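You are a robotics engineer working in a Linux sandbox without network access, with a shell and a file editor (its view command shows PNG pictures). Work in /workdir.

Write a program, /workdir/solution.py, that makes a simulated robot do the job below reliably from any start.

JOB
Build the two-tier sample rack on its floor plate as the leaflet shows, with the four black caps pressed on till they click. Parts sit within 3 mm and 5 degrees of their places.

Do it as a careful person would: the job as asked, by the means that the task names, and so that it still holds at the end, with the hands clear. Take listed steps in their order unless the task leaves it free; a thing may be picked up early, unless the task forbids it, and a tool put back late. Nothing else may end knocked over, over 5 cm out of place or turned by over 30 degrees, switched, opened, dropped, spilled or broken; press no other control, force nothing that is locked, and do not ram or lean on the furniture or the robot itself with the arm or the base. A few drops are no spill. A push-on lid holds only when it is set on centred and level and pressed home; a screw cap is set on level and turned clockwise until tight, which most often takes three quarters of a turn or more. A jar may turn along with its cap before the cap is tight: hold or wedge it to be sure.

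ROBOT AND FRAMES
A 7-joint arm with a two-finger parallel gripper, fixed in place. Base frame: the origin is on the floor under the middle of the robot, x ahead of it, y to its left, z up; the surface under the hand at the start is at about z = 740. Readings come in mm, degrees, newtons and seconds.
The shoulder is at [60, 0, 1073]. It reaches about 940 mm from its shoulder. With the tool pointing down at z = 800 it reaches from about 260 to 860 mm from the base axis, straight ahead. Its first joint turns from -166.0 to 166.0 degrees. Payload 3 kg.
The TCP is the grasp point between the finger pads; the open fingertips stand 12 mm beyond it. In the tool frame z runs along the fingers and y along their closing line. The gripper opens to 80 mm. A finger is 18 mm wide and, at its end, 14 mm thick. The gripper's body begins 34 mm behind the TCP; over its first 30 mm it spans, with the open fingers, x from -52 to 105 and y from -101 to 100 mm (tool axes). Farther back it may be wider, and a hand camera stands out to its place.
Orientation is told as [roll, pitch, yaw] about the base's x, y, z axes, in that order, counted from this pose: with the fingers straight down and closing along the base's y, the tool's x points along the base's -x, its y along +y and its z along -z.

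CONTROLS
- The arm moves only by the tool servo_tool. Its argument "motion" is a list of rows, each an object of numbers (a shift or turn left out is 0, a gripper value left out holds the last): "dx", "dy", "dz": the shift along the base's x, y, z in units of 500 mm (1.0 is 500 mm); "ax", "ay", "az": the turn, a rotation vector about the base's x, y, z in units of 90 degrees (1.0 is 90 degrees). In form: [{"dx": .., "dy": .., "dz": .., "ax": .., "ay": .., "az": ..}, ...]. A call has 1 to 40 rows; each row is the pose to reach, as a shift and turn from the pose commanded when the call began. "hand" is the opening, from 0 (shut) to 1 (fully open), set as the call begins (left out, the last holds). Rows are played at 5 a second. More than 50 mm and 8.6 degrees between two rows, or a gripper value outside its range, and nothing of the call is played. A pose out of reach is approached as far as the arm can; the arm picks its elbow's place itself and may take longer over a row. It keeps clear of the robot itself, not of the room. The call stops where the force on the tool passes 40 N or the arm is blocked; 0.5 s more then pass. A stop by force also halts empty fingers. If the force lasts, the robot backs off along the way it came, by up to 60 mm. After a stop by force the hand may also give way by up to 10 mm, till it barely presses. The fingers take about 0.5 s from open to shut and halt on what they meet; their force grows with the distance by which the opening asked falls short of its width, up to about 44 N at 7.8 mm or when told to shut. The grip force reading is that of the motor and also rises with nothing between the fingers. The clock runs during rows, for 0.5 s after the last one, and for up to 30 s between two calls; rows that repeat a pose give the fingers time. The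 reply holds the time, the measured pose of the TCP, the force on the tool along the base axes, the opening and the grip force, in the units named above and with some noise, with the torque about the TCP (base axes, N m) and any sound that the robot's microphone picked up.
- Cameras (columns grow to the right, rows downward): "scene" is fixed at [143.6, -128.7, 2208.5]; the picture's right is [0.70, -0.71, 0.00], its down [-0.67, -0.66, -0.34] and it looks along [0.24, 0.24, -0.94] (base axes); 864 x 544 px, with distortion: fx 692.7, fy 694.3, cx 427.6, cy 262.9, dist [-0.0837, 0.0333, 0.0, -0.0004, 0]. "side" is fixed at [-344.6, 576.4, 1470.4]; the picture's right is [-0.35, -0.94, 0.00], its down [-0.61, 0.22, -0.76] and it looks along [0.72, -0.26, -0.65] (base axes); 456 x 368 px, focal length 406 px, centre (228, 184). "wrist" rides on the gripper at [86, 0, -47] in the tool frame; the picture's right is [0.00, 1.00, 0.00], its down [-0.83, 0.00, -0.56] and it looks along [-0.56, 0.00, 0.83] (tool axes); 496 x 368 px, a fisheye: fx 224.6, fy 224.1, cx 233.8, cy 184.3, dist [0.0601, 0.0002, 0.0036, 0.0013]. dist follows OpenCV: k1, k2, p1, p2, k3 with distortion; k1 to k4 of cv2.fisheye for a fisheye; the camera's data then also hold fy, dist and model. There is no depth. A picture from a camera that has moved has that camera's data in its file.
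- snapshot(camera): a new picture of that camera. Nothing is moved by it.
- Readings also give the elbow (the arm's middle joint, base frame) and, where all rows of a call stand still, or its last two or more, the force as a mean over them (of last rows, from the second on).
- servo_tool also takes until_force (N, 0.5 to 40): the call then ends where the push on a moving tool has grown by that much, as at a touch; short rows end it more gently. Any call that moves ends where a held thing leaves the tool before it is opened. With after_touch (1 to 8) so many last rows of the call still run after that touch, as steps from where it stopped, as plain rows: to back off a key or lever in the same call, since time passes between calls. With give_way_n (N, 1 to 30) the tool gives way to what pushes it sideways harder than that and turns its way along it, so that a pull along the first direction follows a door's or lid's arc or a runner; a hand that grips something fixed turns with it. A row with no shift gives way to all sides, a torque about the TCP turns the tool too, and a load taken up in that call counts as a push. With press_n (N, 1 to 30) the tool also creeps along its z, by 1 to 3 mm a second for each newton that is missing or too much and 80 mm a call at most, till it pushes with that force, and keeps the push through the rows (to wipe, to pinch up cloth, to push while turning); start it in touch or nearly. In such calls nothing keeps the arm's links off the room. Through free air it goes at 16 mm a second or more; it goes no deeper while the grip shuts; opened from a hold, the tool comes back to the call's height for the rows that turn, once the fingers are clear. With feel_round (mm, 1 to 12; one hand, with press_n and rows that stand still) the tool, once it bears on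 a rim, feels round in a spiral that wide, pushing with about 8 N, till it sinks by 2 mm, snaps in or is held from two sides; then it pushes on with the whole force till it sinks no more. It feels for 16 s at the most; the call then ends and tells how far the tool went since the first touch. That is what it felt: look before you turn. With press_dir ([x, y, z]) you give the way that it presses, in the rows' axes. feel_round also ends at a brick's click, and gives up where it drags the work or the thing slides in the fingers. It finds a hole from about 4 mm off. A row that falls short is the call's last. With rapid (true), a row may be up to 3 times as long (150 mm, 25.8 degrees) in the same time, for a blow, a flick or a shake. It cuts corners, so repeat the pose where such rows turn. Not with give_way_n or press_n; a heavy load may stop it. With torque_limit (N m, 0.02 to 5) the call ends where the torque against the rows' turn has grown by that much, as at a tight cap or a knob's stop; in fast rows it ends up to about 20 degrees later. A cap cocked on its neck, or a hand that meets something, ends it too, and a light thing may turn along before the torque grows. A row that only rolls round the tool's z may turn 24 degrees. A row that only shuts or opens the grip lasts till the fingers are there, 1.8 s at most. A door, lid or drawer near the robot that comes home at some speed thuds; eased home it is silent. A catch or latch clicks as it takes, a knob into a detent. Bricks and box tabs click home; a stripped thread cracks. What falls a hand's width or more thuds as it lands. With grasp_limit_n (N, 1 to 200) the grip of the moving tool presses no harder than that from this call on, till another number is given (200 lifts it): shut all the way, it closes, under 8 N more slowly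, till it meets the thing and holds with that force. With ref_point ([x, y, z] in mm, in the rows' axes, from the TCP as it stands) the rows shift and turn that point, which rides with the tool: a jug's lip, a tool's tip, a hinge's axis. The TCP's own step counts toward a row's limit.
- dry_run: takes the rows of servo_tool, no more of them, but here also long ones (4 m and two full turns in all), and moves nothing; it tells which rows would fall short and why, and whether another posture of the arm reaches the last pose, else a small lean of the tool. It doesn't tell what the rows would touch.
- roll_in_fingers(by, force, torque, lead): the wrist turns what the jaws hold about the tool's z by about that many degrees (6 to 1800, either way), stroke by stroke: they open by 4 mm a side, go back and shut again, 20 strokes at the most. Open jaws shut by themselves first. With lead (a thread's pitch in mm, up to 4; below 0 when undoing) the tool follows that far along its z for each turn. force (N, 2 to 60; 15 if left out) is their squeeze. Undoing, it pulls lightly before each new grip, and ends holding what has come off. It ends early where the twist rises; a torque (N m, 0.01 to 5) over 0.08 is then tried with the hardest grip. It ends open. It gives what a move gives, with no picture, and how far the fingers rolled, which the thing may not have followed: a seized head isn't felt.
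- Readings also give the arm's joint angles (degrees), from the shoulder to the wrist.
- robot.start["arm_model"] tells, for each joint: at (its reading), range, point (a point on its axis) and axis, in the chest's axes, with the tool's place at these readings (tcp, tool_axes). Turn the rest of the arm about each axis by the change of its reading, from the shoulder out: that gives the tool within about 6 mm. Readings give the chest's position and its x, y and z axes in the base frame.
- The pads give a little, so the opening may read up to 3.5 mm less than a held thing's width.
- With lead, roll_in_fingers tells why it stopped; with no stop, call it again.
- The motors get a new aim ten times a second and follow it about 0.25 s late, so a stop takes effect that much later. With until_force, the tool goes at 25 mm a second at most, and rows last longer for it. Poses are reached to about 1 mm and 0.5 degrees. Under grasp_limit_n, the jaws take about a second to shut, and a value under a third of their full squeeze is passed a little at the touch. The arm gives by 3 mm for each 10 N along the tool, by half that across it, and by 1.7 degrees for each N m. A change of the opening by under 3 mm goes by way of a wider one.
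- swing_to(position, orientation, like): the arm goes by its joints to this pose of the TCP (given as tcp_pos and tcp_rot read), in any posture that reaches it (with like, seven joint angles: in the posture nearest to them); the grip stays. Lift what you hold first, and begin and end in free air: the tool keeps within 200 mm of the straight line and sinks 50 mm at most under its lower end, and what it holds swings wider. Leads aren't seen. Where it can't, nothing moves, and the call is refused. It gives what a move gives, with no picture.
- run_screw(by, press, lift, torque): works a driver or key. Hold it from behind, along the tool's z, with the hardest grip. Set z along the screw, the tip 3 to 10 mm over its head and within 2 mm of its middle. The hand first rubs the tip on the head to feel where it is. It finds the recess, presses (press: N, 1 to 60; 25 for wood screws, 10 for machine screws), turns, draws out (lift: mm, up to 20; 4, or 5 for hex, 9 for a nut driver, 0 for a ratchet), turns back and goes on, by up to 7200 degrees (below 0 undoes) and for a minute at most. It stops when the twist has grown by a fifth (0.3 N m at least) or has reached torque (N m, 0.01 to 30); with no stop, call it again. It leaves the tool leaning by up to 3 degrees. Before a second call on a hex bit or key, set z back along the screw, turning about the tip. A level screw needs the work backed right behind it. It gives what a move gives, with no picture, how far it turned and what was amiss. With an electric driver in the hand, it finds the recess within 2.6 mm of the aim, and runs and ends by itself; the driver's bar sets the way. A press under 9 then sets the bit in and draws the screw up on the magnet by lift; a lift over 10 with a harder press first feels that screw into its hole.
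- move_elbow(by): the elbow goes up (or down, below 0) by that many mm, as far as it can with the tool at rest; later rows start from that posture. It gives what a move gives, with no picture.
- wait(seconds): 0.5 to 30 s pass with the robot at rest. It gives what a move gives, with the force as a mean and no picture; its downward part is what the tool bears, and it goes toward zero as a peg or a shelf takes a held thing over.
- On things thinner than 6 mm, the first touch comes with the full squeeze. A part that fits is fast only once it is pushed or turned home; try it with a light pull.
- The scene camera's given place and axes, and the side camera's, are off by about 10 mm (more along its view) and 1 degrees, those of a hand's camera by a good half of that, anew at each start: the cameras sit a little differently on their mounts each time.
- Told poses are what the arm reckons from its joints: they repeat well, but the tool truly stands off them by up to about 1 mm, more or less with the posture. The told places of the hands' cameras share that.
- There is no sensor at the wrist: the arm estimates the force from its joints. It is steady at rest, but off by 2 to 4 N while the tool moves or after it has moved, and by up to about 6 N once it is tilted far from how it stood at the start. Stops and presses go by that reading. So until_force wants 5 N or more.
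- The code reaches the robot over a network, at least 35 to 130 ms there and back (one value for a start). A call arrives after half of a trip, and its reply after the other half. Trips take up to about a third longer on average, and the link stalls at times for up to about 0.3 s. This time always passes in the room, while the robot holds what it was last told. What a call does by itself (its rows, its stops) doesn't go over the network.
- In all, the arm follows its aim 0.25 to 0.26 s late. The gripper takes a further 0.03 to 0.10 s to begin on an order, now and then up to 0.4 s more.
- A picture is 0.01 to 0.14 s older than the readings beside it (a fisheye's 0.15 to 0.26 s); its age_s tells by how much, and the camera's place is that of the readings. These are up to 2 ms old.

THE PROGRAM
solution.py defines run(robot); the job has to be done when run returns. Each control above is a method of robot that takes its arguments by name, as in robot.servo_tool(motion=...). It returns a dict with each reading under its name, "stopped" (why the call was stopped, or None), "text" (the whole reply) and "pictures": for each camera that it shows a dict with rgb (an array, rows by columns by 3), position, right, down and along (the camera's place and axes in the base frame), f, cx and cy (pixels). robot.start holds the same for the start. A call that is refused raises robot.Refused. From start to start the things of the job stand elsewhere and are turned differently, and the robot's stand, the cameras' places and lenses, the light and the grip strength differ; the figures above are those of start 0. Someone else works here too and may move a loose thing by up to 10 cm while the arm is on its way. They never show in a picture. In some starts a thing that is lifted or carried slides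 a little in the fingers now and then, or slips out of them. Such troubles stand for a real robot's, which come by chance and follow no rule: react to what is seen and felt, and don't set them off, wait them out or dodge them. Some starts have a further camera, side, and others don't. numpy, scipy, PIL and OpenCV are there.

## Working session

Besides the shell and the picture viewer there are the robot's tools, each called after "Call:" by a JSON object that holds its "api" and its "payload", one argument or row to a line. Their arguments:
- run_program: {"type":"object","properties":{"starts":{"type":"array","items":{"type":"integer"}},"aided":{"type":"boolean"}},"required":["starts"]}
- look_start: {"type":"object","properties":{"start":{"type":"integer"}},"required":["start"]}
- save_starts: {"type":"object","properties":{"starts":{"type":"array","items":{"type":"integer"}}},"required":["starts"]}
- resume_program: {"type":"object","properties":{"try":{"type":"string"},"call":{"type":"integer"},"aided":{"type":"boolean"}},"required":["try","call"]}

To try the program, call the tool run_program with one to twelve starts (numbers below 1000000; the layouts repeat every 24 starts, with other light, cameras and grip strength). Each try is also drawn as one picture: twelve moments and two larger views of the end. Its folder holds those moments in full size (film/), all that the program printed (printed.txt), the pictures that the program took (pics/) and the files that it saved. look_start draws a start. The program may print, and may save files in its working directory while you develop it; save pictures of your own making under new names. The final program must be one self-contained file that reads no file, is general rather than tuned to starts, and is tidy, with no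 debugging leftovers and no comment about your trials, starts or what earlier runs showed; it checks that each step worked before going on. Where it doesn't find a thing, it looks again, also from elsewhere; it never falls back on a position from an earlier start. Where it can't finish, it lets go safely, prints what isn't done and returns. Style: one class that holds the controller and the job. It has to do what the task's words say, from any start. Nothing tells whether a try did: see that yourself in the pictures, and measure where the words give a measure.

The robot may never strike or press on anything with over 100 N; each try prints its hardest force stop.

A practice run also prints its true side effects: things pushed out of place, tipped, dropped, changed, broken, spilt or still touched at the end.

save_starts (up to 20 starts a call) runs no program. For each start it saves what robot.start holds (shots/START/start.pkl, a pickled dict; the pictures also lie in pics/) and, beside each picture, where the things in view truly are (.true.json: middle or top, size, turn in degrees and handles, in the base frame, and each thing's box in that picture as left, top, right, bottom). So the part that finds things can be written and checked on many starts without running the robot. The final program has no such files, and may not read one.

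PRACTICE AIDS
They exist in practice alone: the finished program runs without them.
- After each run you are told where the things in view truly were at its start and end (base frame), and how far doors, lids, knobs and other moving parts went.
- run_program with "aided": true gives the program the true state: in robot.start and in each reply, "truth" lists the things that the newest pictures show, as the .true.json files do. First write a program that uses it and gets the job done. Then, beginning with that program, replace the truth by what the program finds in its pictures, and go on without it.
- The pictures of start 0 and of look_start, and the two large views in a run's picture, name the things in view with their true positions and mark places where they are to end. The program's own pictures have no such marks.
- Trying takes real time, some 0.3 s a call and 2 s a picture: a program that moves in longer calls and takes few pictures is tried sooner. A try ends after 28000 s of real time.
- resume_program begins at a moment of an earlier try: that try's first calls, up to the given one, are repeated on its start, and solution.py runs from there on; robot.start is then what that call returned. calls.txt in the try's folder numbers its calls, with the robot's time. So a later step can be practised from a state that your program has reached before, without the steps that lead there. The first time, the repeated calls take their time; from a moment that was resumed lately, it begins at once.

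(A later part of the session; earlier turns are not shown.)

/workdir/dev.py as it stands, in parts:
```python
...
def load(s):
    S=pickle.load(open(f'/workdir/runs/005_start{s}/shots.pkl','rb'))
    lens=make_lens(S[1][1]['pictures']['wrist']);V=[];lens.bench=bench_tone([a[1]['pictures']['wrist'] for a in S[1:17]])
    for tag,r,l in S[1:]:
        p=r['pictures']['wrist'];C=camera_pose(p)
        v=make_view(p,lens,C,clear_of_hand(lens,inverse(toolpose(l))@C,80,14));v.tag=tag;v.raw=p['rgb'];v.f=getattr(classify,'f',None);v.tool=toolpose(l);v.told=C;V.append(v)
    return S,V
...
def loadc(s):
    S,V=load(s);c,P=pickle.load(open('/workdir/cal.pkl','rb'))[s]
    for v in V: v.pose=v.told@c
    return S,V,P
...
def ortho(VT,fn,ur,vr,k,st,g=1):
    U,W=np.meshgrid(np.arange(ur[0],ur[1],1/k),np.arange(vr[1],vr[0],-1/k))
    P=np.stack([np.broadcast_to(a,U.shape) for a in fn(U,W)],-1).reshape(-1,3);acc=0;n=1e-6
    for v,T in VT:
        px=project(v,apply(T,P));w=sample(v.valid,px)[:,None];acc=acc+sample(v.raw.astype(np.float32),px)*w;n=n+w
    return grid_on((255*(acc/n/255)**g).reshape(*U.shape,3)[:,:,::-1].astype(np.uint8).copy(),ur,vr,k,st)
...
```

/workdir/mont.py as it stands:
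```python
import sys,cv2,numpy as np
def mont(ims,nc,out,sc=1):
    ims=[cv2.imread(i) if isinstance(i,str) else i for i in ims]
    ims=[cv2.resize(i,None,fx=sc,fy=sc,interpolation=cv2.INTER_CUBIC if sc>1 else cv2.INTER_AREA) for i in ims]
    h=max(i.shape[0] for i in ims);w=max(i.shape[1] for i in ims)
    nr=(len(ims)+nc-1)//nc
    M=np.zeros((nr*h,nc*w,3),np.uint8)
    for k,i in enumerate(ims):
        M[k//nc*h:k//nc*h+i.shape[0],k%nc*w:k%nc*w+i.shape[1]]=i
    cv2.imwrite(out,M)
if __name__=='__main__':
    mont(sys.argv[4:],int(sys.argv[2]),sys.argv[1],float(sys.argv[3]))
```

```bash
cd /workdir && cat src/a_geom.py src/b_parts.py src/c_view.py src/d_colour.py
```

```text
"""Builds the two-tier sample rack on its floor plate.

Parts are found by fitting their shapes to pictures of the wrist camera. Lengths are in mm,
angles in degrees, and poses are 4 x 4 matrices in the base frame unless told otherwise.
"""
from functools import lru_cache
from itertools import product
from types import SimpleNamespace

import cv2
import numpy as np
from scipy import ndimage
from scipy.spatial import ConvexHull, cKDTree
from scipy.spatial.transform import Rotation


# ---------------------------------------------------------------- poses

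def shift(x=0.0, y=0.0, z=0.0):
    pose = np.eye(4)
    pose[:3, 3] = x, y, z
    return pose


def turn(x=0.0, y=0.0, z=0.0):
    """The pose that turns by this rotation vector."""
    pose = np.eye(4)
    pose[:3, :3] = cv2.Rodrigues(np.radians([x, y, z]).astype(float))[0]
    return pose


def inverse(pose):
    out = np.eye(4)
    out[:3, :3] = pose[:3, :3].T
    out[:3, 3] = -pose[:3, 3] @ pose[:3, :3]
    return out


def apply(pose, points):
    return np.asarray(points) @ pose[:3, :3].T + pose[:3, 3]


def nudge(pose, step, pivot):
    """The pose shifted by step[:3] and turned by step[3:] about the pivot."""
    return shift(*(pivot + step[:3])) @ turn(*step[3:]) @ shift(*-pivot) @ pose


def turn_between(start, end):
    """The rotation vector that takes one pose's axes to the other's."""
    return Rotation.from_matrix(end[:3, :3] @ start[:3, :3].T).as_rotvec(degrees=True)


def heading(vector):
    return np.degrees(np.arctan2(vector[1], vector[0]))


def tilt(pose):
    return np.degrees(np.arccos(np.clip(pose[2, 2], -1, 1)))


def wrap(angle, middle=0.0):
    return (angle - middle + 180) % 360 - 180 + middle


def norm(vectors):
    return np.linalg.norm(vectors, axis=-1)


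def unit(vectors):
    return vectors / (norm(vectors)[..., None] + 1e-12)


# ---------------------------------------------------------------- shapes

def block(x, y, *sections):
    """Corners of a stack of rectangles (z, half x, half y) centred on x, y."""
    return np.array([(x + i * half_x, y + j * half_y, z) for z, half_x, half_y in sections
                     for i in (-1, 1) for j in (-1, 1)], float)


def box(x, y, z):
    return np.array(list(product(x, y, z)), float)


def rod(x, y, *sections, sides=20):
    """Corners of a stack of circles (z, radius) centred on x, y."""
    angles = np.arange(sides) * 2 * np.pi / sides
    return np.array([(x + r * np.cos(a), y + r * np.sin(a), z) for z, r in sections for a in angles])


def make_shape(pieces, spacing=2.5):
    """A union of convex pieces (colour, corners): their planes, and points along their edges."""
    planes, samples = [], []
    for number, (_, corners) in enumerate(pieces):
        hull = ConvexHull(corners)
        planes.append(np.unique(hull.equations.round(4), axis=0))
        normals = hull.equations[:, :3]
        for i, k in product(range(len(normals)), range(3)):
            j = hull.neighbors[i, k]
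            if j > i and normals[i] @ normals[j] < 0.9999:
                a, b = corners[np.delete(hull.simplices[i], k)]
                count = max(1, round(norm(b - a) / spacing))
                samples += [np.r_[a + (b - a) * (n + 0.5) / count, unit(b - a), normals[i], normals[j], number]
                            for n in range(count)]
    samples = np.array(samples)
    corners = np.vstack([piece[1] for piece in pieces])
    middle = (corners.min(0) + corners.max(0)) / 2
    return SimpleNamespace(
        planes=np.vstack(planes), firsts=np.cumsum([0] + [len(p) for p in planes[:-1]]),
        colours=np.array([piece[0] for piece in pieces]), corners=corners, middle=middle,
        radius=norm(corners - middle).max(), points=samples[:, :3], along=samples[:, 3:6],
        faces=(samples[:, 6:9], samples[:, 9:12]), piece=samples[:, 12].astype(int))


def distance(shape, points):
    """About how far points, given in the shape's frame, lie outside it."""
    heights = shape.planes[:, :3] @ points.T + shape.planes[:, 3:]
    return np.maximum.reduceat(heights, shape.firsts).min(0)


def cast(shape, pose, eye, rays):
    """How far unit rays from the eye go till they meet the shape, and the colour they meet."""
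    back = inverse(pose)
    eye, rays = apply(back, eye), rays @ pose[:3, :3]
    depth, colour = np.full(len(rays), np.inf), np.full(len(rays), -1)
    to_middle = shape.middle - eye
    near = to_middle @ to_middle - np.maximum(rays @ to_middle, 0) ** 2 < shape.radius ** 2
    if near.any():
        slope = shape.planes[:, :3] @ rays[near].T
        reach = -(shape.planes[:, :3] @ eye + shape.planes[:, 3])[:, None] / (slope + 1e-12)
        enter = np.maximum.reduceat(np.where(slope < 0, reach, 0), shape.firsts)
        leave = np.minimum.reduceat(np.where(slope < 0, np.inf, reach), shape.firsts)
        enter[(enter >= leave) | (enter <= 0)] = np.inf
        depth[near] = enter.min(0)
        colour[near] = np.where(np.isfinite(depth[near]), shape.colours[enter.argmin(0)], -1)
    return depth, colour


def cast_all(bodies, eye, rays):
    """Like cast, for the nearest of several bodies (shape, pose)."""
    depth, colour = np.full(len(rays), np.inf), np.full(len(rays), -1)
    for shape, pose in bodies:
        own_depth, own_colour = cast(shape, pose, eye, rays)
        colour = np.where(own_depth < depth, own_colour, colour)
        depth = np.minimum(depth, own_depth)
    return depth, colour


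# ---------------------------------------------------------------- the kit and the hand

BENCH, BLUE, ORANGE, YELLOW, BLACK, GREY, SLATE, WHITE, WOOD, STEEL = range(10)
BENCH_Z = 740.0
PLATE_TOP, HOLDER_TOP = 8.0, 15.0
POST_X, POST_Y, RACK_Y, PIN_Y = 110.0, 50.0, 10.0, -70.0
TIER, POCKET_FLOOR, SLOT_PITCH = 100.0, 68.0, 58.0
PIN_TOP, SPIGOT_HEIGHT, CAP_HEIGHT = 33.0, 20.0, 24.0


def spigot(x, y, z):
    return STEEL, block(x, y, (z, 6, 6), (z + 14, 6, 6), (z + SPIGOT_HEIGHT, 3.5, 3.5))


def plate_pieces():
    pieces = [(SLATE, box((-140, 140), (-85, 85), (0, PLATE_TOP))),
              (WHITE, box((-56, 56), (-80, -62), (PLATE_TOP, PLATE_TOP + 0.3)))]
    for x in (-POST_X, POST_X):
        pieces += [spigot(x, RACK_Y + y, PLATE_TOP) for y in (-POST_Y, POST_Y)]
        pieces.append((STEEL, rod(x, PIN_Y, (PLATE_TOP, 5), (PIN_TOP, 5), sides=8)))
    return pieces


def frame_pieces():
    """An end frame stands on z = 0 with its posts along y and its pockets toward +x."""
    brace = apply(shift(0, 0, 56) @ turn(-60.7), rod(0, 0, (-47, 2.5), (47, 2.5), sides=6))
    pieces = [(BLUE, brace)] + [(BLUE, box((-6, 6), (-42, 42), z)) for z in ((16.5, 30.5), (82, 96))]
    for y in (-POST_Y, POST_Y):
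        pieces += [(BLUE, block(0, y, (0, 8.8, 8.8), (TIER, 8.8, 8.8))), spigot(0, y, TIER),
                   (BLUE, box((8.5, 22), (y - 9.5, y + 9.5), (65, POCKET_FLOOR)))]
        pieces += [(BLUE, box((8.5, 22), (y + 7 * side, y + 9.5 * side), (67, 79))) for side in (-1, 1)]
    return pieces


def beam_pieces():
    ribs = [slot * SLOT_PITCH + side for slot in (-1, 0, 1) for side in (-17, 17)]
    return [(ORANGE, block(0, 0, (0, 97, 5), (3, 100, 6), (18, 100, 6)))] + [
        (ORANGE, block(x, 0, (17.5, 2, 5), (23, 0.7, 3.5))) for x in ribs]


def bar_pieces():
    return [(GREY, box((-13, 13), (-56, 56), (15.8, 16))), (STEEL, box((-12.9, 12.9), (-55.9, 55.9), (13.5, 15.8))),
            (STEEL, box((-12, 12), (-42, 42), (0, 13.5)))]


def bollard_pieces():
    bands = [(YELLOW, 0, 12), (BLACK, 12, 18), (YELLOW, 18, 29), (BLACK, 29, 35)]
    return [(colour, rod(0, 0, (low, 10), (high, 10))) for colour, low, high in bands] + [
        (YELLOW, rod(0, 0, (35, 10), (43, 10), (46, 7)))]


def holder_pieces():
    return [(WOOD, box((-125, 125), (-70, 70), (0, HOLDER_TOP)))] + [
        (STEEL, rod(x, y, (HOLDER_TOP, 5), (HOLDER_TOP + 12, 5), sides=6))
        for x in (-93, -31, 31, 93) for y in (-POST_Y, POST_Y)]


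def leaflet_pieces():
    """The leaflet leans back, toward +y, on a prop."""
    return [(WHITE, apply(turn(-25), box((-210, 210), (0, 2), (0, 297)))),
            (STEEL, np.vstack([box((-170, 170), (6, 160), [0]), box((-170, 170), [85], [165])]))]


SHAPES = {
    'plate': make_shape(plate_pieces(), 4), 'frame': make_shape(frame_pieces(), 3),
    'beam': make_shape(beam_pieces(), 2), 'bar': make_shape(bar_pieces(), 2),
    'bollard': make_shape(bollard_pieces(), 2),
    'cap': make_shape([(BLACK, box((-9, 9), (-9, 9), (0, CAP_HEIGHT)))], 1.5),
    'holder': make_shape(holder_pieces(), 4), 'leaflet': make_shape(leaflet_pieces(), 6),
}
KIT = {'frame': 4, 'beam': 4, 'bar': 6, 'bollard': 2, 'cap': 4}
# The turns in which a thing can come to rest; in the first it is upright.
RESTS = {
    'frame': [turn(), turn(0, -90), turn(0, 79), turn(0, 90), turn(0, 101), turn(0, -79), turn(0, -101),
              turn(9), turn(-9), turn(0, 25), turn(0, -25), turn(90), turn(-90)],
    'beam': [turn(), turn(90), turn(-90), turn(180)], 'bar': [turn(), turn(90), turn(-90), turn(180)],
    'bollard': [turn(), turn(0, 90), turn(0, 180)], 'cap': [turn(), turn(0, 90)], 'leaflet': [turn()],
}


@lru_cache(maxsize=None)
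def hand_shape(opening):
    """The gripper and its camera in the tool frame."""
    pieces = [block(0, 0, (-34, 18, 101), (-70, 28, 104), (-100, 32, 104)), box((-52, -20), (-14, 14), (-100, -38)),
              box((72, 106), (-14, 14), (-75, -42)), box((0, 100), (-8, 8), (-125, -62)),
              rod(0, 0, (-100, 50), (-290, 60), sides=8)]
    for side in (-1, 1):
        inner = side * opening / 2
        pieces += [box((-9, 9), (inner, inner + side * 14.5), (-7, 12)),
                   np.vstack([box((-9, 9), (inner + side * 9, inner + side * 15), [-7]),
                              box((-11, 11), (inner + side * 9, inner + side * 26.5), (-34, -26))])]
    return make_shape([(STEEL, piece) for piece in pieces], 6)


# ---------------------------------------------------------------- pictures

def camera_pose(picture):
    left, _, right = np.linalg.svd(np.array([picture['right'], picture['down'], picture['along']], float).T)
    pose = shift(*picture['position'])
    pose[:3, :3] = left @ right
    return pose


def make_lens(picture):
    """The camera's lens, as a table of the radius in the picture against the angle off its axis."""
    k = np.r_[picture.get('dist', []), np.zeros(5)]
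    if picture.get('model') == 'fisheye':
        angles = np.linspace(0, 1.4, 700)
        radii = angles * np.polyval([k[3], k[2], k[1], k[0], 1], angles ** 2)
    else:
        angles = np.linspace(0, 1.0, 700)
        radii = np.tan(angles) * np.polyval([k[4], k[1], k[0], 1], np.tan(angles) ** 2)
    lens = SimpleNamespace(angles=angles, radii=radii, centre=np.array([picture['cx'], picture['cy']]),
                           focal=np.array([picture['f'], picture.get('fy', picture['f'])]))
    flat = (np.dstack(np.indices(picture['rgb'].shape[:2])[::-1]) - lens.centre) / lens.focal
    off_axis = np.interp(norm(flat), radii, angles)
    lens.rays = np.dstack([unit(flat) * np.sin(off_axis)[..., None], np.cos(off_axis)])
    lens.field, lens.bench = off_axis < 1.03, bench_tone([picture])
    return lens


def project(view, points):
    local = (points - view.pose[:3, 3]) @ view.pose[:3, :3]
    across = np.hypot(local[:, 0], local[:, 1]) + 1e-9
    radius = np.interp(np.arctan2(across, local[:, 2]), view.lens.angles, view.lens.radii)
    return local[:, :2] * (radius / across)[:, None] * view.lens.focal + view.lens.centre


def sample(image, pixels):
    """The image's values at these pixels; 0 outside it."""
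    count = pixels[..., 0].size
    grid = np.zeros(((count // 256 + 1) * 256, 2), np.float32)
    grid[:count] = pixels.reshape(-1, 2)
    values = cv2.remap(image, grid.reshape(-1, 256, 2), None, cv2.INTER_LINEAR)
    return values.reshape(len(grid), -1)[:count].reshape(pixels.shape[:-1] + image.shape[2:])


def ramp(values, zero, one):
    return np.clip((values - zero) / (one - zero), 0, 1)


def clear_of_hand(lens, camera_in_tool, opening, margin):
    """The pixels that neither the fingers nor the gripper's body cover."""
    rays = lens.rays[::2, ::2]
    depth, _ = cast(hand_shape(round(opening)), inverse(camera_in_tool), np.zeros(3), rays.reshape(-1, 3))
    covered = (np.isfinite(depth) & (depth > 30)).reshape(rays.shape[:2]).astype(np.uint8)
    covered = cv2.resize(covered, lens.field.shape[::-1], interpolation=cv2.INTER_NEAREST)
    return cv2.dilate(covered, np.ones((2 * margin + 1,) * 2, np.uint8)) == 0


def make_view(picture, lens, pose, clear):
    valid = cv2.erode((lens.field & clear).astype(np.uint8), np.ones((5, 5), np.uint8), borderValue=0)
    rgb = cv2.GaussianBlur(np.asarray(picture['rgb'], np.float32), (0, 0), 0.6)
    return SimpleNamespace(lens=lens, pose=pose, rgb=rgb, valid=valid.astype(np.float32), colours=classify(rgb, lens.bench))


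def tones(rgb):
    """Red against green, blue against green, and green, as logarithms."""
    red, green, blue = np.moveaxis(np.log(np.asarray(rgb, np.float32) + 8), -1, 0)
    return np.array([red - green, blue - green, green])


def bench_tone(pictures):
    """The tones of the bench top, the commonest bright tan in these pictures: it tells the colour cast."""
    rgb = np.vstack([cv2.blur(np.asarray(p['rgb'], np.float32), (3, 3))[::3, ::3].reshape(-1, 3) for p in pictures])
    found = tones(rgb[(rgb[:, 1] > 0.6 * np.percentile(rgb[:, 1], 85)) & (rgb[:, 0] < 250)])
    found = found[:, (found[0] > 0) & (found[0] < 0.4) & (found[1] > -0.7) & (found[1] < -0.24)]
    return np.median(found, axis=1) if found.shape[1] > 200 else np.array([0.17, -0.4, 5.1])


def classify(rgb, bench):
    """For each colour of the kit, how well each pixel matches it, from 0 to 1."""
    warm, cool, light = tones(rgb) - (bench - (0.17, -0.4, 0)).astype(np.float32)[:, None, None]
    redder, bluer = warm - 0.17 + 0.055 * light, cool + 0.4 - 0.17 * light
    neutral = ramp(cool - warm, -0.42, -0.25) * ramp(cool - warm, 0.15, 0.03)
    match = np.zeros((STEEL,) + light.shape, np.float32)
    match[BLUE] = ramp(cool + 0.3 * warm, 0.1, 0.25)
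    match[ORANGE] = ramp(warm + 0.22 * cool, 0.2, 0.32) * ramp(light + warm, -1.9, -1.5)
    match[YELLOW] = ramp(cool + 2 * warm, 0.2, -0.15) * ramp(cool, -0.7, -0.95) * ramp(warm + 0.1 * light, 0.12, 0.22)
    match[BENCH] = ramp(abs(redder), 0.075, 0.04) * ramp(abs(bluer), 0.17, 0.1) * ramp(light, -1.2, -0.7)
    match[WOOD] = ramp(redder, 0.04, 0.08) * ramp(light, -1.5, -1.1) * (1 - match[ORANGE]) * (1 - match[YELLOW])
    match[BLACK] = np.maximum(ramp(light, -0.7, -1.7), neutral * ramp(light, -0.15, -0.4))
    match[BLACK] *= 1 - match[[BLUE, ORANGE, YELLOW]].max(0)
    match[GREY] = ramp(bluer, 0.12, 0.2) * ramp(cool - warm, 0.12, 0.02) * ramp(light, -1.3, -0.6) * ramp(warm, 0.2, 0.1)
    match[WHITE] = ramp(bluer, 0.08, 0.16) * ramp(cool - warm, 0, -0.1) * ramp(light, -1.2, -0.5) * ramp(warm, 0.2, 0.1)
    match[SLATE] = np.maximum(ramp(cool - warm, -0.1, 0.05) * ramp(light, 0, -0.2), 0.5 * ramp(light, -1.1, -1.6))
    match[SLATE] *= 1 - match[BLUE]
    return match
```

```bash
cd /workdir && cat src/e_fit.py src/f_find.py
```

```text
# ---------------------------------------------------------------- fitting shapes to pictures

LEVEL = (8, 8, 0.01, 0.005, 0.005, 10)


def outline(view, shape, pose, others):
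    """The points where the shape's coloured pieces end in this view, unless something hides them."""
    eye, axes = view.pose[:3, 3], pose[:3, :3]
    sight = shape.points - apply(inverse(pose), eye)
    facing = [np.einsum('ij,ij->i', face, sight) for face in shape.faces]
    index = np.flatnonzero((facing[0] * facing[1] < 0) & (shape.colours[shape.piece] != STEEL))
    index = index[sample(view.valid, project(view, apply(pose, shape.points[index]))) > 0.99]
    points, along = apply(pose, shape.points[index]), shape.along[index] @ axes.T
    outward = unit(np.cross(along, points - eye))
    outward *= np.sign(np.einsum('ij,ij->i', outward @ axes, shape.faces[0][index] + shape.faces[1][index]))[:, None]
    colours, depth = shape.colours[shape.piece[index]], norm(points - eye)
    pixel = (depth / view.lens.focal[0])[:, None]
    rays = np.vstack([unit(points + outward * pixel * step - eye) for step in (0.15, 2.5)])
    met, met_colour = (a.reshape(2, -1) for a in cast_all([(shape, pose)] + others, eye, rays))
    keep = (met > depth - 4).all(0) & (met_colour != colours).all(0)
    points, along, outward = points[keep], along[keep], outward[keep]
    pixels = project(view, points)
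    tangents = (project(view, points + 0.1 * along) - pixels) * 10
    normals = unit(tangents[:, ::-1] * (1, -1))
    scale = np.einsum('ij,ij->i', project(view, points + 0.1 * outward) - pixels, normals) * 10
    return SimpleNamespace(points=points, pixels=pixels, normals=normals * np.sign(scale)[:, None],
                           gain=outward * abs(scale)[:, None], colours=colours[keep],
                           share=np.minimum(norm(tangents), 1.5))


def match_edges(view, shape, pose, others, reach):
    """The outline, with the offset (pixels) to the picture's best edge for each point and the trust in it."""
    line = outline(view, shape, pose, others)
    steps = np.arange(-reach - 2, reach + 2.1, 0.5)
    grid = line.pixels[:, None] + line.normals[:, None] * steps[:, None]
    sideways = line.normals[:, None, ::-1] * (1, -1)
    rgb = sum(sample(view.rgb, grid + sideways * k) for k in (-1, 0, 1)) / 3
    own = np.zeros(grid.shape[:2])
    for colour in set(line.colours):
        own[line.colours == colour] = sample(view.colours[colour], grid[line.colours == colour])
    slope = norm(rgb[:, 4:-2] - rgb[:, 2:-4])
    before, peak, after = slope[:, :-2], slope[:, 1:-1], slope[:, 2:]
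    seen = sample(view.valid, grid[:, 4:-4])
    trust = ramp(own[:, :-8] - 0.8 * own[:, 8:], 0.05, 0.5) * ramp(peak, 2, 8) * (peak >= before) * (peak > after) * seen
    best = np.arange(len(grid)), (trust * np.sqrt(peak) * np.exp(-0.7 * (steps[4:-4] / reach) ** 2)).argmax(1)
    fraction = (before[best] - after[best]) / np.minimum(before[best] - 2 * peak[best] + after[best], -1e-6) / 2
    line.offset, line.trust = steps[4:-4][best[1]] + 0.5 * np.clip(fraction, -1, 1), trust[best]
    return line


def edge_rows(line, pivot, axes):
    """How each offset changes with a shift along and a turn about these axes through the pivot."""
    return np.hstack([line.gain @ axes, np.radians(np.cross(line.points - pivot, line.gain) @ axes)])


def solve_edges(rows, lines, reach, drift, slack):
    """The step that best cancels the offsets, ignoring stray edges and keeping drift + step within its slack."""
    offsets = np.concatenate([line.offset for line in lines])
    trust = np.concatenate([line.trust * line.share for line in lines])
    step, stiffness = np.zeros(rows.shape[1]), 1 / np.square(slack)
    for width in (0.8, 0.4, 0.25, 0.25):
        weighted = rows.T * trust / (1 + ((offsets - rows @ step) / (width * reach)) ** 2) ** 2
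        step = np.linalg.solve(weighted @ rows + np.diag(stiffness), weighted @ offsets - stiffness * drift)
    return step


def support(lines):
    """The share of the outlines that lies on edges of the pictures."""
    found = sum((line.share * line.trust * ramp(abs(line.offset), 1.8, 0.8)).sum() for line in lines)
    return found / (sum(line.share.sum() for line in lines) + 4)


def fit(views, shape, start, slack, others=(), reaches=(6, 4, 3, 2, 2), axes=np.eye(3), pivot=None):
    """The pose near start at which the shape's outline lies on the views' edges, and its support.

    slack tells how far it may be expected to shift along and turn about the axes.
    """
    pivot = apply(start, shape.middle) if pivot is None else pivot
    pose, drift, others = start, np.zeros(6), list(others)
    for reach in reaches:
        lines = [match_edges(view, shape, pose, others, reach) for view in views]
        rows = np.vstack([edge_rows(line, pivot + axes @ drift[:3], axes) for line in lines])
        drift += solve_edges(rows, lines, reach, drift, slack)
        pose = nudge(start, np.r_[axes @ drift[:3], axes @ drift[3:]], pivot)
    return pose, support([match_edges(view, shape, pose, others, 2) for view in views])


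def fit_mount(views, bodies, reaches):
    """Fits the camera's error on its mount along with the level poses of the bodies (shape, pose).

    The views are corrected. Gives the correction and the poses.
    """
    count = len(bodies)
    slack = np.r_[8, 8, 8, 1, 1, 1, np.tile([30, 30, 0.05, 0.01, 0.01, 5], count)]
    drift, correction, bodies = np.zeros(len(slack)), np.eye(4), list(bodies)
    for reach in reaches:
        lines, rows = [], []
        for (number, (shape, pose)), view in product(enumerate(bodies), views):
            lines.append(match_edges(view, shape, pose, bodies[:number] + bodies[number + 1:], reach))
            rows.append(np.zeros((len(lines[-1].points), len(slack))))
            rows[-1][:, :6] = -edge_rows(lines[-1], view.pose[:3, 3], view.pose[:3, :3])
            rows[-1][:, 6 * number + 6:6 * number + 12] = edge_rows(lines[-1], pose[:3, 3], np.eye(3))
        step = solve_edges(np.vstack(rows), lines, reach, drift, slack)
        drift += step
        change = shift(*step[:3]) @ turn(*step[3:6])
        correction = correction @ change
        for view in views:
            view.pose = view.pose @ change
        bodies = [(shape, nudge(pose, own, pose[:3, 3])) for (shape, pose), own in zip(bodies, step[6:].reshape(-1, 6))]
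    return correction, [pose for _, pose in bodies]


# ---------------------------------------------------------------- finding things

CELL = 4.0


def ground_grid(centre, radius, z):
    """The points of a level square grid, by x and y."""
    offsets = np.arange(-radius, radius + 1, CELL)
    x, y = np.meshgrid(centre[0] + offsets, centre[1] + offsets, indexing='ij')
    return np.dstack([x, y, np.full_like(x, z)])


def colour_sums(views, points, colours):
    """For each point, the number of views that show it, and the sum of each colour's match there."""
    sums = np.zeros((len(colours) + 1, points[..., 0].size), np.float32)
    for view in views:
        pixels = project(view, points.reshape(-1, 3))
        for total, image in zip(sums, [view.valid] + [view.colours[colour] * view.valid for colour in colours]):
            total += sample(image, pixels)
    return sums.reshape((-1,) + points.shape[:-1])


def find_board(views, kind, centre, radius):
    """The rough pose of the rectangle on the bench that looks most like the plate or the holder."""
    shape = SHAPES[kind]
    half_x, half_y, top = shape.corners[:8].max(0)
    grid = ground_grid(centre, radius, BENCH_Z + top)
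    seen, own, bench = colour_sums(views, grid, [shape.colours[0], BENCH])
    evidence = (own - bench) / (own + bench + 0.2 * seen + 0.3)
    size, middle, best = evidence.shape, (len(grid) - 1) / 2, (-np.inf, None)
    for yaw in range(0, 180, 3):
        turned = cv2.warpAffine(evidence, cv2.getRotationMatrix2D((middle, middle), -yaw, 1), size)
        inner, outer = (cv2.blur(turned, (int((half_y + rim) / CELL) * 2 + 1, int((half_x + rim) / CELL) * 2 + 1))
                        for rim in (0, 20))
        _, score, _, (column, row) = cv2.minMaxLoc(inner - 0.9 * outer)
        if score > best[0]:
            best = score, turn(0, 0, yaw) @ shift((row - middle) * CELL, (column - middle) * CELL)
    return shift(*grid.mean((0, 1))[:2], BENCH_Z) @ best[1]


def label_forward(views, plate):
    """The plate's pose, turned so that its label lies where the views show it."""
    def whiteness(pose):
        return colour_sums(views, apply(pose, box(range(-50, 51, 5), (-76, -71, -66), [PLATE_TOP])), [WHITE])[1].sum()
    return max(plate, plate @ turn(0, 0, 180), key=whiteness)


def find_bench(views, centre):
    """The corners of the bench top."""
    grid = ground_grid(centre, 800, BENCH_Z)
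    seen, bench = colour_sums(views, grid, [BENCH])
    labels, _ = ndimage.label(ndimage.binary_opening(bench > np.maximum(1.5, 0.5 * seen), iterations=2))
    top = grid[labels == np.bincount(labels.ravel())[1:].argmax() + 1]
    return cv2.boxPoints(cv2.minAreaRect(top[:, :2].astype(np.float32)))


def inside_by(corners, points):
    """How far points lie inside the rectangle with these corners."""
    sides = corners[[1, 3]] - corners[0]
    return (norm(sides) / 2 - abs((points[..., :2] - corners.mean(0)) @ unit(sides).T)).min(-1)


def carve(views, centre, radius, height, bench):
    """A grid over the bench that tells for each colour how sure the views are that a cell is filled with it."""
    ground = ground_grid(centre, radius, BENCH_Z + CELL / 2)
    size = ground.shape[:2] + (int(height / CELL),)
    cells = np.argwhere(np.broadcast_to((inside_by(bench, ground) > -12)[..., None], size))
    empty = np.zeros(len(cells), np.float32)
    for view in views:
        empty += colour_sums([view], ground[0, 0] + cells * CELL, [BENCH])[1]
        cells, empty = cells[empty < 1.5 + 0.2 * len(views)], empty[empty < 1.5 + 0.2 * len(views)]
    colours = [BLUE, ORANGE, YELLOW, GREY, BLACK, WHITE]
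    seen, *sums = colour_sums(views, ground[0, 0] + cells * CELL, colours)
    filled = {}
    for colour, own in zip(colours, sums):
        hidden = np.minimum(sum(total for total in sums[:4] if total is not own), seen - own)
        filled[colour] = np.full(size, -0.5, np.float32)
        filled[colour][tuple(cells.T)] = np.maximum((2 * own + hidden - seen) / (seen - 0.7 * hidden + 0.7), -0.5)
    return SimpleNamespace(origin=ground[0, 0], filled=filled)


@lru_cache(maxsize=None)
def probes(kind):
    """Points well spread through a thing's main colour, and points just outside the thing."""
    shape, random = SHAPES[kind], np.random.default_rng(0)
    inner = []
    for number in np.flatnonzero(shape.colours == shape.colours[0]):
        edge = shape.points[shape.piece == number]
        inner.append(edge[random.integers(len(edge), size=(len(edge), 2))].mean(1) * 0.9 + edge.mean(0) * 0.1)
    outer = random.uniform(shape.corners.min(0) - 10, shape.corners.max(0) + 10, (6000, 3))
    spread = []
    for points, count in ((np.vstack(inner), 72), (outer[abs(distance(shape, outer) - 8) < 2], 48)):
        chosen, gaps = [], norm(points - points.mean(0))
        for _ in range(count):
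            chosen.append(points[gaps.argmax()])
            gaps = np.minimum(gaps, norm(points - chosen[-1]))
        spread.append(np.array(chosen))
    return spread


def guess_poses(space, kind, count):
    """The resting poses, all unlike, in which a thing best matches the filled cells of its colour."""
    shape, (core, halo) = SHAPES[kind], probes(kind)
    filled = space.filled[shape.colours[0]]
    seeds = np.argwhere(filled > 0.25)
    seeds = seeds[np.random.default_rng(0).permutation(len(seeds))[:9000]]
    thick = core[distance(shape, core) <= np.percentile(distance(shape, core), 30)]
    anchor = thick[norm(thick - shape.middle).argmin()]
    strides = np.array(filled.strides) // filled.itemsize

    def values(places, points):
        offsets = np.round(points / CELL).astype(int)
        levels = np.clip(places[:, 2:] + offsets[:, 2], 0, filled.shape[2] - 1)
        return filled.take((places[:, :2] @ strides[:2])[:, None] + offsets[:, :2] @ strides[:2] + levels, mode='clip')

    guesses = []
    for rest, yaw in product(RESTS[kind], range(0, 360, 6)):
        pose = turn(0, 0, yaw) @ rest @ shift(*-anchor)
        foot = (seeds[:, 2] + 0.5) * CELL + apply(pose, shape.corners)[:, 2].min()
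        places, foot = seeds[foot > -CELL], foot[foot > -CELL]
        hanging = 0.004 * np.clip(foot, 0, 25)
        best = np.argsort(hanging - values(places, apply(pose, core[:14])).mean(1))[:200]
        scores = (values(places[best], apply(pose, core)).mean(1) - hanging[best]
                  - 0.7 * np.maximum(values(places[best], apply(pose, halo)), 0).mean(1))
        guesses += [(scores[i], shift(*space.origin + places[best[i]] * CELL) @ pose) for i in np.argsort(-scores)[:3]]
    chosen = []
    for score, pose in sorted(guesses, key=lambda guess: -guess[0])[:200]:
        if score > 0.08 and len(chosen) < count and all(pose_gap(kind, pose, other) > 0.3 * shape.radius for other in chosen):
            chosen.append(pose)
    return chosen


def like_poses(kind, pose):
    """All poses in which a part is the same as in this one."""
    step = {'beam': 180, 'bar': 180, 'cap': 90, 'bollard': 15}.get(kind, 360)
    return [pose @ turn(0, 0, angle) for angle in range(0, 360, step)]


def pose_gap(kind, one, other):
    """How far the farthest corner of a part has to go from one pose to the other."""
    corners = SHAPES[kind].corners * ((0, 0, 1) if kind == 'bollard' else 1)
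    return min(norm(apply(pose, corners) - apply(other, corners)).max() for pose in like_poses(kind, one)[:4])


def gap_below(kind, pose, others):
    """How far a part is from the nearest thing that could bear it."""
    points = apply(pose, SHAPES[kind].points)
    return min([points[:, 2].min() - BENCH_Z] + [distance(shape, apply(inverse(at), points)).min() for shape, at in others])


def settle(views, kind, guess, others):
    """Fits a loose thing. Where it lies flat on the bench, the plate or the holder, it is set exactly so."""
    shape = SHAPES[kind]
    middle = apply(guess, shape.middle)
    others = [(s, at) for s, at in others if norm(apply(at, s.middle) - middle) < s.radius + shape.radius + 150]
    lean = {'frame': (8, 8), 'beam': (0.1, 3), 'bar': (3, 0.1)}.get(kind, (0.1, 0.1))
    axes = guess[:3, :3] if kind == 'frame' else turn(0, 0, heading(guess[:3, 0]))[:3, :3]
    pose, quality = fit(views, shape, guess, (8, 8, 4, *lean, 10), others, (6, 4, 3, 2), axes)
    up = pose[:3, abs(pose[2, :3]).argmax()]
    error = np.degrees(np.cross(up * np.sign(up[2]), (0, 0, 1)))
    level = nudge(pose, np.r_[0, 0, 0, error], middle)
    foot = apply(level, shape.corners)[:, 2].min() - BENCH_Z
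    drop = min((height - foot for height in (0, PLATE_TOP, HOLDER_TOP)), key=abs)
    if norm(error) < 1.5 and abs(drop) < 3:
        return fit(views, shape, shift(0, 0, drop) @ level, LEVEL, others, (3, 2))
    return pose, quality


def clear_space(space, kind, pose):
    """Empties the cells that a thing which is known accounts for."""
    shape = SHAPES[kind]
    corners = (apply(pose, shape.corners) - space.origin) / CELL
    low = np.maximum(corners.min(0) - 3, 0).astype(int)
    high = np.minimum(corners.max(0) + 4, space.filled[BLUE].shape).astype(int)
    if (high > low).all():
        cells = np.indices(high - low).reshape(3, -1).T + low
        gaps = distance(shape, apply(inverse(pose), space.origin + cells * CELL))
        for colour, filled in space.filled.items():
            own = tuple(cells[gaps < (7 if colour in shape.colours or kind == 'leaflet' else 1)].T)
            filled[own] = np.minimum(filled[own], -0.1)


def find(views, space, kind, count, others):
    """The poses of up to count things of a kind, besides the bodies (shape, pose) that are known."""
    found, misses = [], 0
    while len(found) < count and misses < 6:
        bodies = others + [(SHAPES[kind], pose) for pose in found]
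        guesses = guess_poses(space, kind, 4)
        if not guesses:
            break
        fits = [settle(views, kind, guess, bodies) for guess in guesses]
        if kind == 'frame':
            best = max(fits, key=lambda result: result[1])[0] @ shift(0, 0, 50)
            fits += [settle(views, kind, best @ turn(*axis) @ shift(0, 0, -50), bodies) for axis in 180 * np.eye(3)]
        rated = [(quality - 0.03 * max(0, abs(gap_below(kind, pose, bodies)) - 3) - 0.02 * (tilt(pose) > 45), pose)
                 for pose, quality in fits]
        quality, pose = max(rated, key=lambda result: result[0])
        find.log.append((kind, sorted([round(float(q), 2) for q, _ in rated])[::-1], pose[:3, 3].round().tolist()))  # DEV
        if quality > 0.45:
            found.append(pose)
        else:
            misses, pose = misses + 1, guesses[0]
        clear_space(space, kind, pose)
    return found


find.log = []  # DEV
```

```bash
cd /workdir && cat dev.py t5.py xl.py x3.py tr.py
```

```text
import glob,pickle,time,sys
for f in sorted(glob.glob('/workdir/src/*.py')): exec(compile(open(f).read(),f,'exec'))
from mont import mont
np.set_printoptions(suppress=True,precision=2,linewidth=170)
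def toolpose(r):
    T=shift(*r['tcp_pos']);T[:3,:3]=Rotation.from_euler('xyz',r['tcp_rot'],degrees=True).as_matrix()@np.diag([-1.,1,-1]);return T
KIND={'rack floor plate':'plate','end frame':'frame','rack beam':'beam','deck bar':'bar','guard bollard':'bollard'}
def tpose(t):
    k=KIND[t['name']];return k,shift(*t['centre'][:2],t['foot_top_z'][0])@turn(0,0,t['yaw'])@shift(*-SHAPES[k].middle[:2])
def load(s):
    S=pickle.load(open(f'/workdir/runs/005_start{s}/shots.pkl','rb'))
    lens=make_lens(S[1][1]['pictures']['wrist']);V=[];lens.bench=bench_tone([a[1]['pictures']['wrist'] for a in S[1:17]])
    for tag,r,l in S[1:]:
        p=r['pictures']['wrist'];C=camera_pose(p)
        v=make_view(p,lens,C,clear_of_hand(lens,inverse(toolpose(l))@C,80,14));v.tag=tag;v.raw=p['rgb'];v.f=getattr(classify,'f',None);v.tool=toolpose(l);v.told=C;V.append(v)
    return S,V
def draw(v,bodies,k=2,match=True):
    im=cv2.resize(np.clip(v.rgb[:,:,::-1]*(0.6+0.4*v.valid[...,None]),0,255).astype(np.uint8),None,fx=k,fy=k,interpolation=cv2.INTER_CUBIC)
    for i,(s,p) in enumerate(bodies):
        l=match_edges(v,s,p,bodies[:i]+bodies[i+1:],2)
        for q,t,o in zip(l.pixels,l.trust,l.offset):
            cv2.circle(im,tuple(np.round(((q+.5)*k-.5)*8).astype(int)),6,(0,255,0) if t>.5 and abs(o)<1.2 else (255,0,255),-1,cv2.LINE_AA,3)
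    return im
STARTS=[28,29,30,31,32,33,35,36,39,40,43,46]
def loadc(s):
    S,V=load(s);c,P=pickle.load(open('/workdir/cal.pkl','rb'))[s]
    for v in V: v.pose=v.told@c
    return S,V,P
def grid_on(im,ur,vr,k,st):
    o=im.copy()
    us=range(int(np.ceil(ur[0]/st))*st,int(ur[1]),st);vs=range(int(np.ceil(vr[0]/st))*st,int(vr[1]),st)
    for a in us: x=int(round((a-ur[0])*k));cv2.line(o,(x,0),(x,im.shape[0]),(0,255,0),1)
    for a in vs: y=int(round((vr[1]-a)*k));cv2.line(o,(0,y),(im.shape[1],y),(0,255,0),1)
    im=cv2.addWeighted(im,.75,o,.25,0)
    for a in us: cv2.putText(im,str(a),(int((a-ur[0])*k)-8,12),0,.35,(255,255,255),1)
    for a in vs: cv2.putText(im,str(a),(0,int((vr[1]-a)*k)+3),0,.35,(255,255,255),1)
    return im
def ortho(VT,fn,ur,vr,k,st,g=1):
    U,W=np.meshgrid(np.arange(ur[0],ur[1],1/k),np.arange(vr[1],vr[0],-1/k))
    P=np.stack([np.broadcast_to(a,U.shape) for a in fn(U,W)],-1).reshape(-1,3);acc=0;n=1e-6
    for v,T in VT:
        px=project(v,apply(T,P));w=sample(v.valid,px)[:,None];acc=acc+sample(v.raw.astype(np.float32),px)*w;n=n+w
    return grid_on((255*(acc/n/255)**g).reshape(*U.shape,3)[:,:,::-1].astype(np.uint8).copy(),ur,vr,k,st)
def pad(ims,ax):
    m=max(i.shape[1-ax] for i in ims)
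    return np.concatenate([np.pad(i,((0,m-i.shape[0]) if ax else (0,4),(0,4) if ax else (0,m-i.shape[1]),(0,0))) for i in ims],ax)

PAL=np.array([(60,130,60),(255,0,0),(0,80,255),(0,230,230),(90,0,90),(255,150,255),(200,160,0),(255,255,255),(20,70,130)],float)
def seg(v): return (np.clip(np.tensordot(v.colours,PAL,(0,0))/np.maximum(1,v.colours.sum(0))[...,None],0,255)*(0.4+0.6*v.valid[...,None])).astype(np.uint8)
from dev import *
for s in map(int,sys.argv[1:]):
    S,V=load(s);T=S[-1][1]['truth'];V=V[:16];t0=time.time();find.log.clear()
    st=S[0][1];V0=[]
    for n,p in st['pictures'].items():
        l=make_lens(p);V0.append(make_view(p,l,camera_pose(p),l.field))
    P0=find_board(V0,'plate',(400,0),700)
    P=label_forward(V,find_board(V,'plate',P0[:2,3],300))
    c,(P,)=fit_mount(V,[(SHAPES['plate'],P)],(14,10,6,4,3,2,2,2))
    W=[('plate',P)];B=lambda:[(SHAPES[k],p) for k,p in W]
    H,q=fit(V,SHAPES['holder'],find_board(V,'holder',P[:2,3],600),LEVEL,B());W.append(('holder',H))
    bench=find_bench(V,P[:2,3]);t1=time.time()
    sp=carve(V,P[:2,3],720,148,bench);t2=time.time()
    for k,p in W: clear_space(sp,k,p)
    for k,n in {'leaflet':1,**KIT}.items():
        W+=[(k,p) for p in find(V,sp,k,n,B())]
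    err={}
    for t in T:
        k=KIND[t['name']];c=[(norm(apply(p,SHAPES[k].middle)-t['centre']),p) for kk,p in W if kk==k]
        if not c: continue
        d,p=min(c,key=lambda a:a[0]);dy=wrap(heading(p[:3,0])-t['yaw'])
        if k in('beam','bar'): dy=wrap(2*dy)/2
        if k=='bollard' or t['tilt']>45: dy=0
        err[k]=np.maximum(err.get(k,0),[d,abs(dy),abs(tilt(p)-t['tilt'])]).round(1)
    print(s,'first %.0f'%norm(P0[:2,3]-P[:2,3]),'holder %.2f'%q,norm(bench[[1,3]]-bench[0]).round(),len(W),'t %.1f %.1f %.1f'%(t1-t0,t2-t1,time.time()-t2),' '.join(f'{k}{v}' for k,v in err.items()))
    print('   ',' '.join(f'{k[:2]}{q[0]}'+(f'/{[a for a in q if a<q[0]-.015][:1]}' if k=='frame' else '') for k,q,_ in find.log))
    pickle.dump((W,bench),open(f'v/w{s}.pkl','wb'))
    if len(sys.argv)==2: mont([draw(V[i],B()) for i in (1,8)],2,'v/a.png',.85)
import numpy as np, cv2, pickle, time
from scipy.spatial.transform import Rotation as Rot
R0=np.diag([-1.,1,-1])
def rz(a): return Rot.from_euler('z',a,degrees=True).as_matrix()
def ry(a): return Rot.from_euler('y',a,degrees=True).as_matrix()
def rx(a): return Rot.from_euler('x',a,degrees=True).as_matrix()
def toolR(rpy): return Rot.from_euler('xyz',rpy,degrees=True).as_matrix()@R0
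class Cam:
    def __init__(s,d):
        s.d=d;s.p=np.array(d['position'],float)
        R=np.array([d['right'],d['down'],d['along']],float).T
        u,_,vt=np.linalg.svd(R);s.R=u@vt
        s.fx=d['f'];s.fy=d.get('fy',d['f']);s.c=np.array([d['cx'],d['cy']]);s.k=np.array(d.get('dist',np.zeros(5)),float);s.fish=d.get('model')=='fisheye'
        s.K=np.array([[s.fx,0,s.c[0]],[0,s.fy,s.c[1]],[0,0,1]]);s.rgb=d.get('rgb')
    def proj(s,P):
        q=(np.asarray(P,float).reshape(-1,3)-s.p)@s.R
        if s.fish:
            r=np.hypot(q[:,0],q[:,1])+1e-9;t=np.arctan2(r,q[:,2]);k=s.k
            td=t*(1+k[0]*t**2+k[1]*t**4+k[2]*t**6+k[3]*t**8)
            return q[:,:2]*(td/r)[:,None]*[s.fx,s.fy]+s.c
        return cv2.projectPoints(q,np.zeros(3),np.zeros(3),s.K,s.k)[0].reshape(-1,2)
    def ray(s,uv):
        uv=np.asarray(uv,float).reshape(-1,2)
        if s.fish:
            m=(uv-s.c)/[s.fx,s.fy];td=np.linalg.norm(m,axis=1)+1e-9;t=td.copy();k=s.k
            for _ in range(12):
                t-=(t*(1+k[0]*t**2+k[1]*t**4+k[2]*t**6+k[3]*t**8)-td)/(1+3*k[0]*t**2+5*k[1]*t**4+7*k[2]*t**6+9*k[3]*t**8)
            q=np.c_[m/td[:,None]*np.sin(t)[:,None],np.cos(t)]
        else:
            m=cv2.undistortPoints(uv.reshape(-1,1,2),s.K,s.k).reshape(-1,2);q=np.c_[m,np.ones(len(m))];q/=np.linalg.norm(q,axis=1)[:,None]
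        return q@s.R.T
    def onz(s,uv,z):
        d=s.ray(uv);return s.p+d*((z-s.p[2])/d[:,2])[:,None]
CAMP=np.array([86.,0,-47]);CAMR=np.array([[0,1,0],[-0.8285,0,-0.56],[-0.56,0,0.8285]]).T
class X:
    def __init__(s,robot):
        s.r=robot;s.last=robot.start;s.sync();s.shots=[]
    def sync(s):
        s.p=np.array(s.last['tcp_pos'],float);s.R=toolR(s.last['tcp_rot'])
    def go(s,p=None,R=None,step=45,ang=8,hold=0,**kw):
        p=s.p if p is None else np.array(p,float);R=s.R if R is None else R
        rv=Rot.from_matrix(R@s.R.T).as_rotvec(degrees=True);d=p-s.p
        n=int(max(1,np.ceil(np.linalg.norm(d)/step),np.ceil(np.linalg.norm(rv)/ang)))
        rows=[]
        for i in list(range(1,n+1))+[n]*hold:
            f=i/n;rows.append(dict(zip(['dx','dy','dz','ax','ay','az'],map(float,list(d*f/500)+list(rv*f/90)))))
        s.last=s.r.servo_tool(motion=rows,**kw);s.p=p;s.R=R
        e=np.array(s.last['tcp_pos'])-p
        if s.last['stopped'] or np.linalg.norm(e)>4:
            print('STOP',s.last['text']);s.sync()
        return s.last
    def snap(s,tag,cam='wrist'):
        r=s.r.snapshot(camera=cam);s.shots.append((tag,r));return r
    def save(s,n='shots.pkl'):
        pickle.dump(s.shots,open(n,'wb'))
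    def look(s,target,dist,az,el):
        # camera looks at target along azimuth az, el degrees below level
        a=np.array([np.cos(np.radians(az))*np.cos(np.radians(el)),np.sin(np.radians(az))*np.cos(np.radians(el)),-np.sin(np.radians(el))])
        R=rz(az)@ry(el-56)@R0
        return np.array(target)-a*dist-R@CAMP,R
def run(robot):
    x=X(robot)
    def snap(tag,cam='wrist'):
        r=robot.snapshot(camera=cam);x.shots.append((tag,r,{k:v for k,v in x.last.items() if k not in('truth','pictures')}))
    T=robot.start['truth']
    x.shots.append(('start',robot.start,None))
    P=np.array([t for t in T if 'plate' in t['name']][0]['centre']);P[2]=745
    S=np.array([60,0,0.]);a0=np.degrees(np.arctan2(P[1],P[0]-60))
    def pol(r,a,z): return S+[r*np.cos(np.radians(a)),r*np.sin(np.radians(a)),z]
    try:
      x.go(pol(400,a0,1040),rz(a0)@R0)
      for da in (56,28,0,-28,-56):
        x.go(pol(390,a0+da,1040),rz(a0+da)@ry(10)@R0,hold=1);snap('inner')
      for da in (-62,-36,-10,16,42):
        x.go(pol(620,a0+da,1050),rz(a0+da+70)@ry(10)@R0,hold=1);snap('outer')
      for az,el,d in((90,56,290),(165,75,270),(80,80,230),(0,50,280),(0,82,220),(-85,60,290)):
        x.go(*x.look(P,d,a0+az,el),hold=1);snap('plate')
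      for name,z in (('deck bar',823),('rack beam',870),('guard bollard',900),('end frame',915)):
        L=sorted([t for t in T if t['name']==name],key=lambda t:abs(np.hypot(t['centre'][0]-60,t['centre'][1])-520))
        for t in L[:3 if 'frame' in name else 1]:
          c=t['centre']
          if np.hypot(c[0]-60,c[1])>770: continue
          a=np.degrees(np.arctan2(c[1],c[0]-60));yaw=t['yaw']+(0 if 'beam' in name else 90);yaw=(yaw-a+70)%180-70+a
          x.go([x.p[0],x.p[1],950]);x.go(c[:2]+[950],rz(a)@R0);x.go(R=rz(yaw)@R0);x.go(c[:2]+[z],hold=1);snap(name)
    finally:
      x.save()
import json,glob,pickle,numpy as np
def truth(s):
    T={}
    for f in glob.glob(f'shots/{s}/pics/*.true.json'):
        for t in json.load(open(f))['things']:
            T[(t['name'],tuple(t['centre']))]=t
    return [T[k] for k in sorted(T)]
```

```bash
cd /workdir && cat > t6.py <<'E'
from dev import *
s=int(sys.argv[1]);S,V,P=loadc(s)
print(P)
im=ortho([(v,np.eye(4)) for v in V[:16]],lambda u,w:(w,-u,750+0*u),(-700,700),(0,1100),0.9,100)
cv2.imwrite('v/a.png',im)
E
python3 t6.py 28; python3 -c "
import pickle,numpy as np
np.set_printoptions(suppress=True,precision=1)
W,b=pickle.load(open('/workdir/v/w28.pkl','rb'))
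for k,p in W: print(k,p[:3,3])
"
```

```text
[[  0.73   0.69   0.   589.98]
 [ -0.69   0.73   0.   324.73]
 [ -0.    -0.     1.   740.02]
 [  0.     0.     0.     1.  ]]
plate [590.  324.7 740. ]
holder [407.1 595.  740. ]
frame [493.9 614.4 746. ]
frame [355.3 554.1 745.9]
frame [311.6 723.7 736.1]
frame [487.1 479.5 756.8]
beam [391.2 337.4 740. ]
beam [523.2 133.1 740. ]
beam [325.  240.5 740. ]
beam [369.7 271.1 740. ]
bar [922.6  66.8 764. ]
bar [799.7 184.6 736.8]
bar [756.  124.7 740. ]
bar [648.3  -3.6 740. ]
bar [724.6 -55.1 736.9]
bar [824.2 -25.3 767.2]
bollard [422.4 397.6 740. ]
bollard [223.4 387.  740. ]
```

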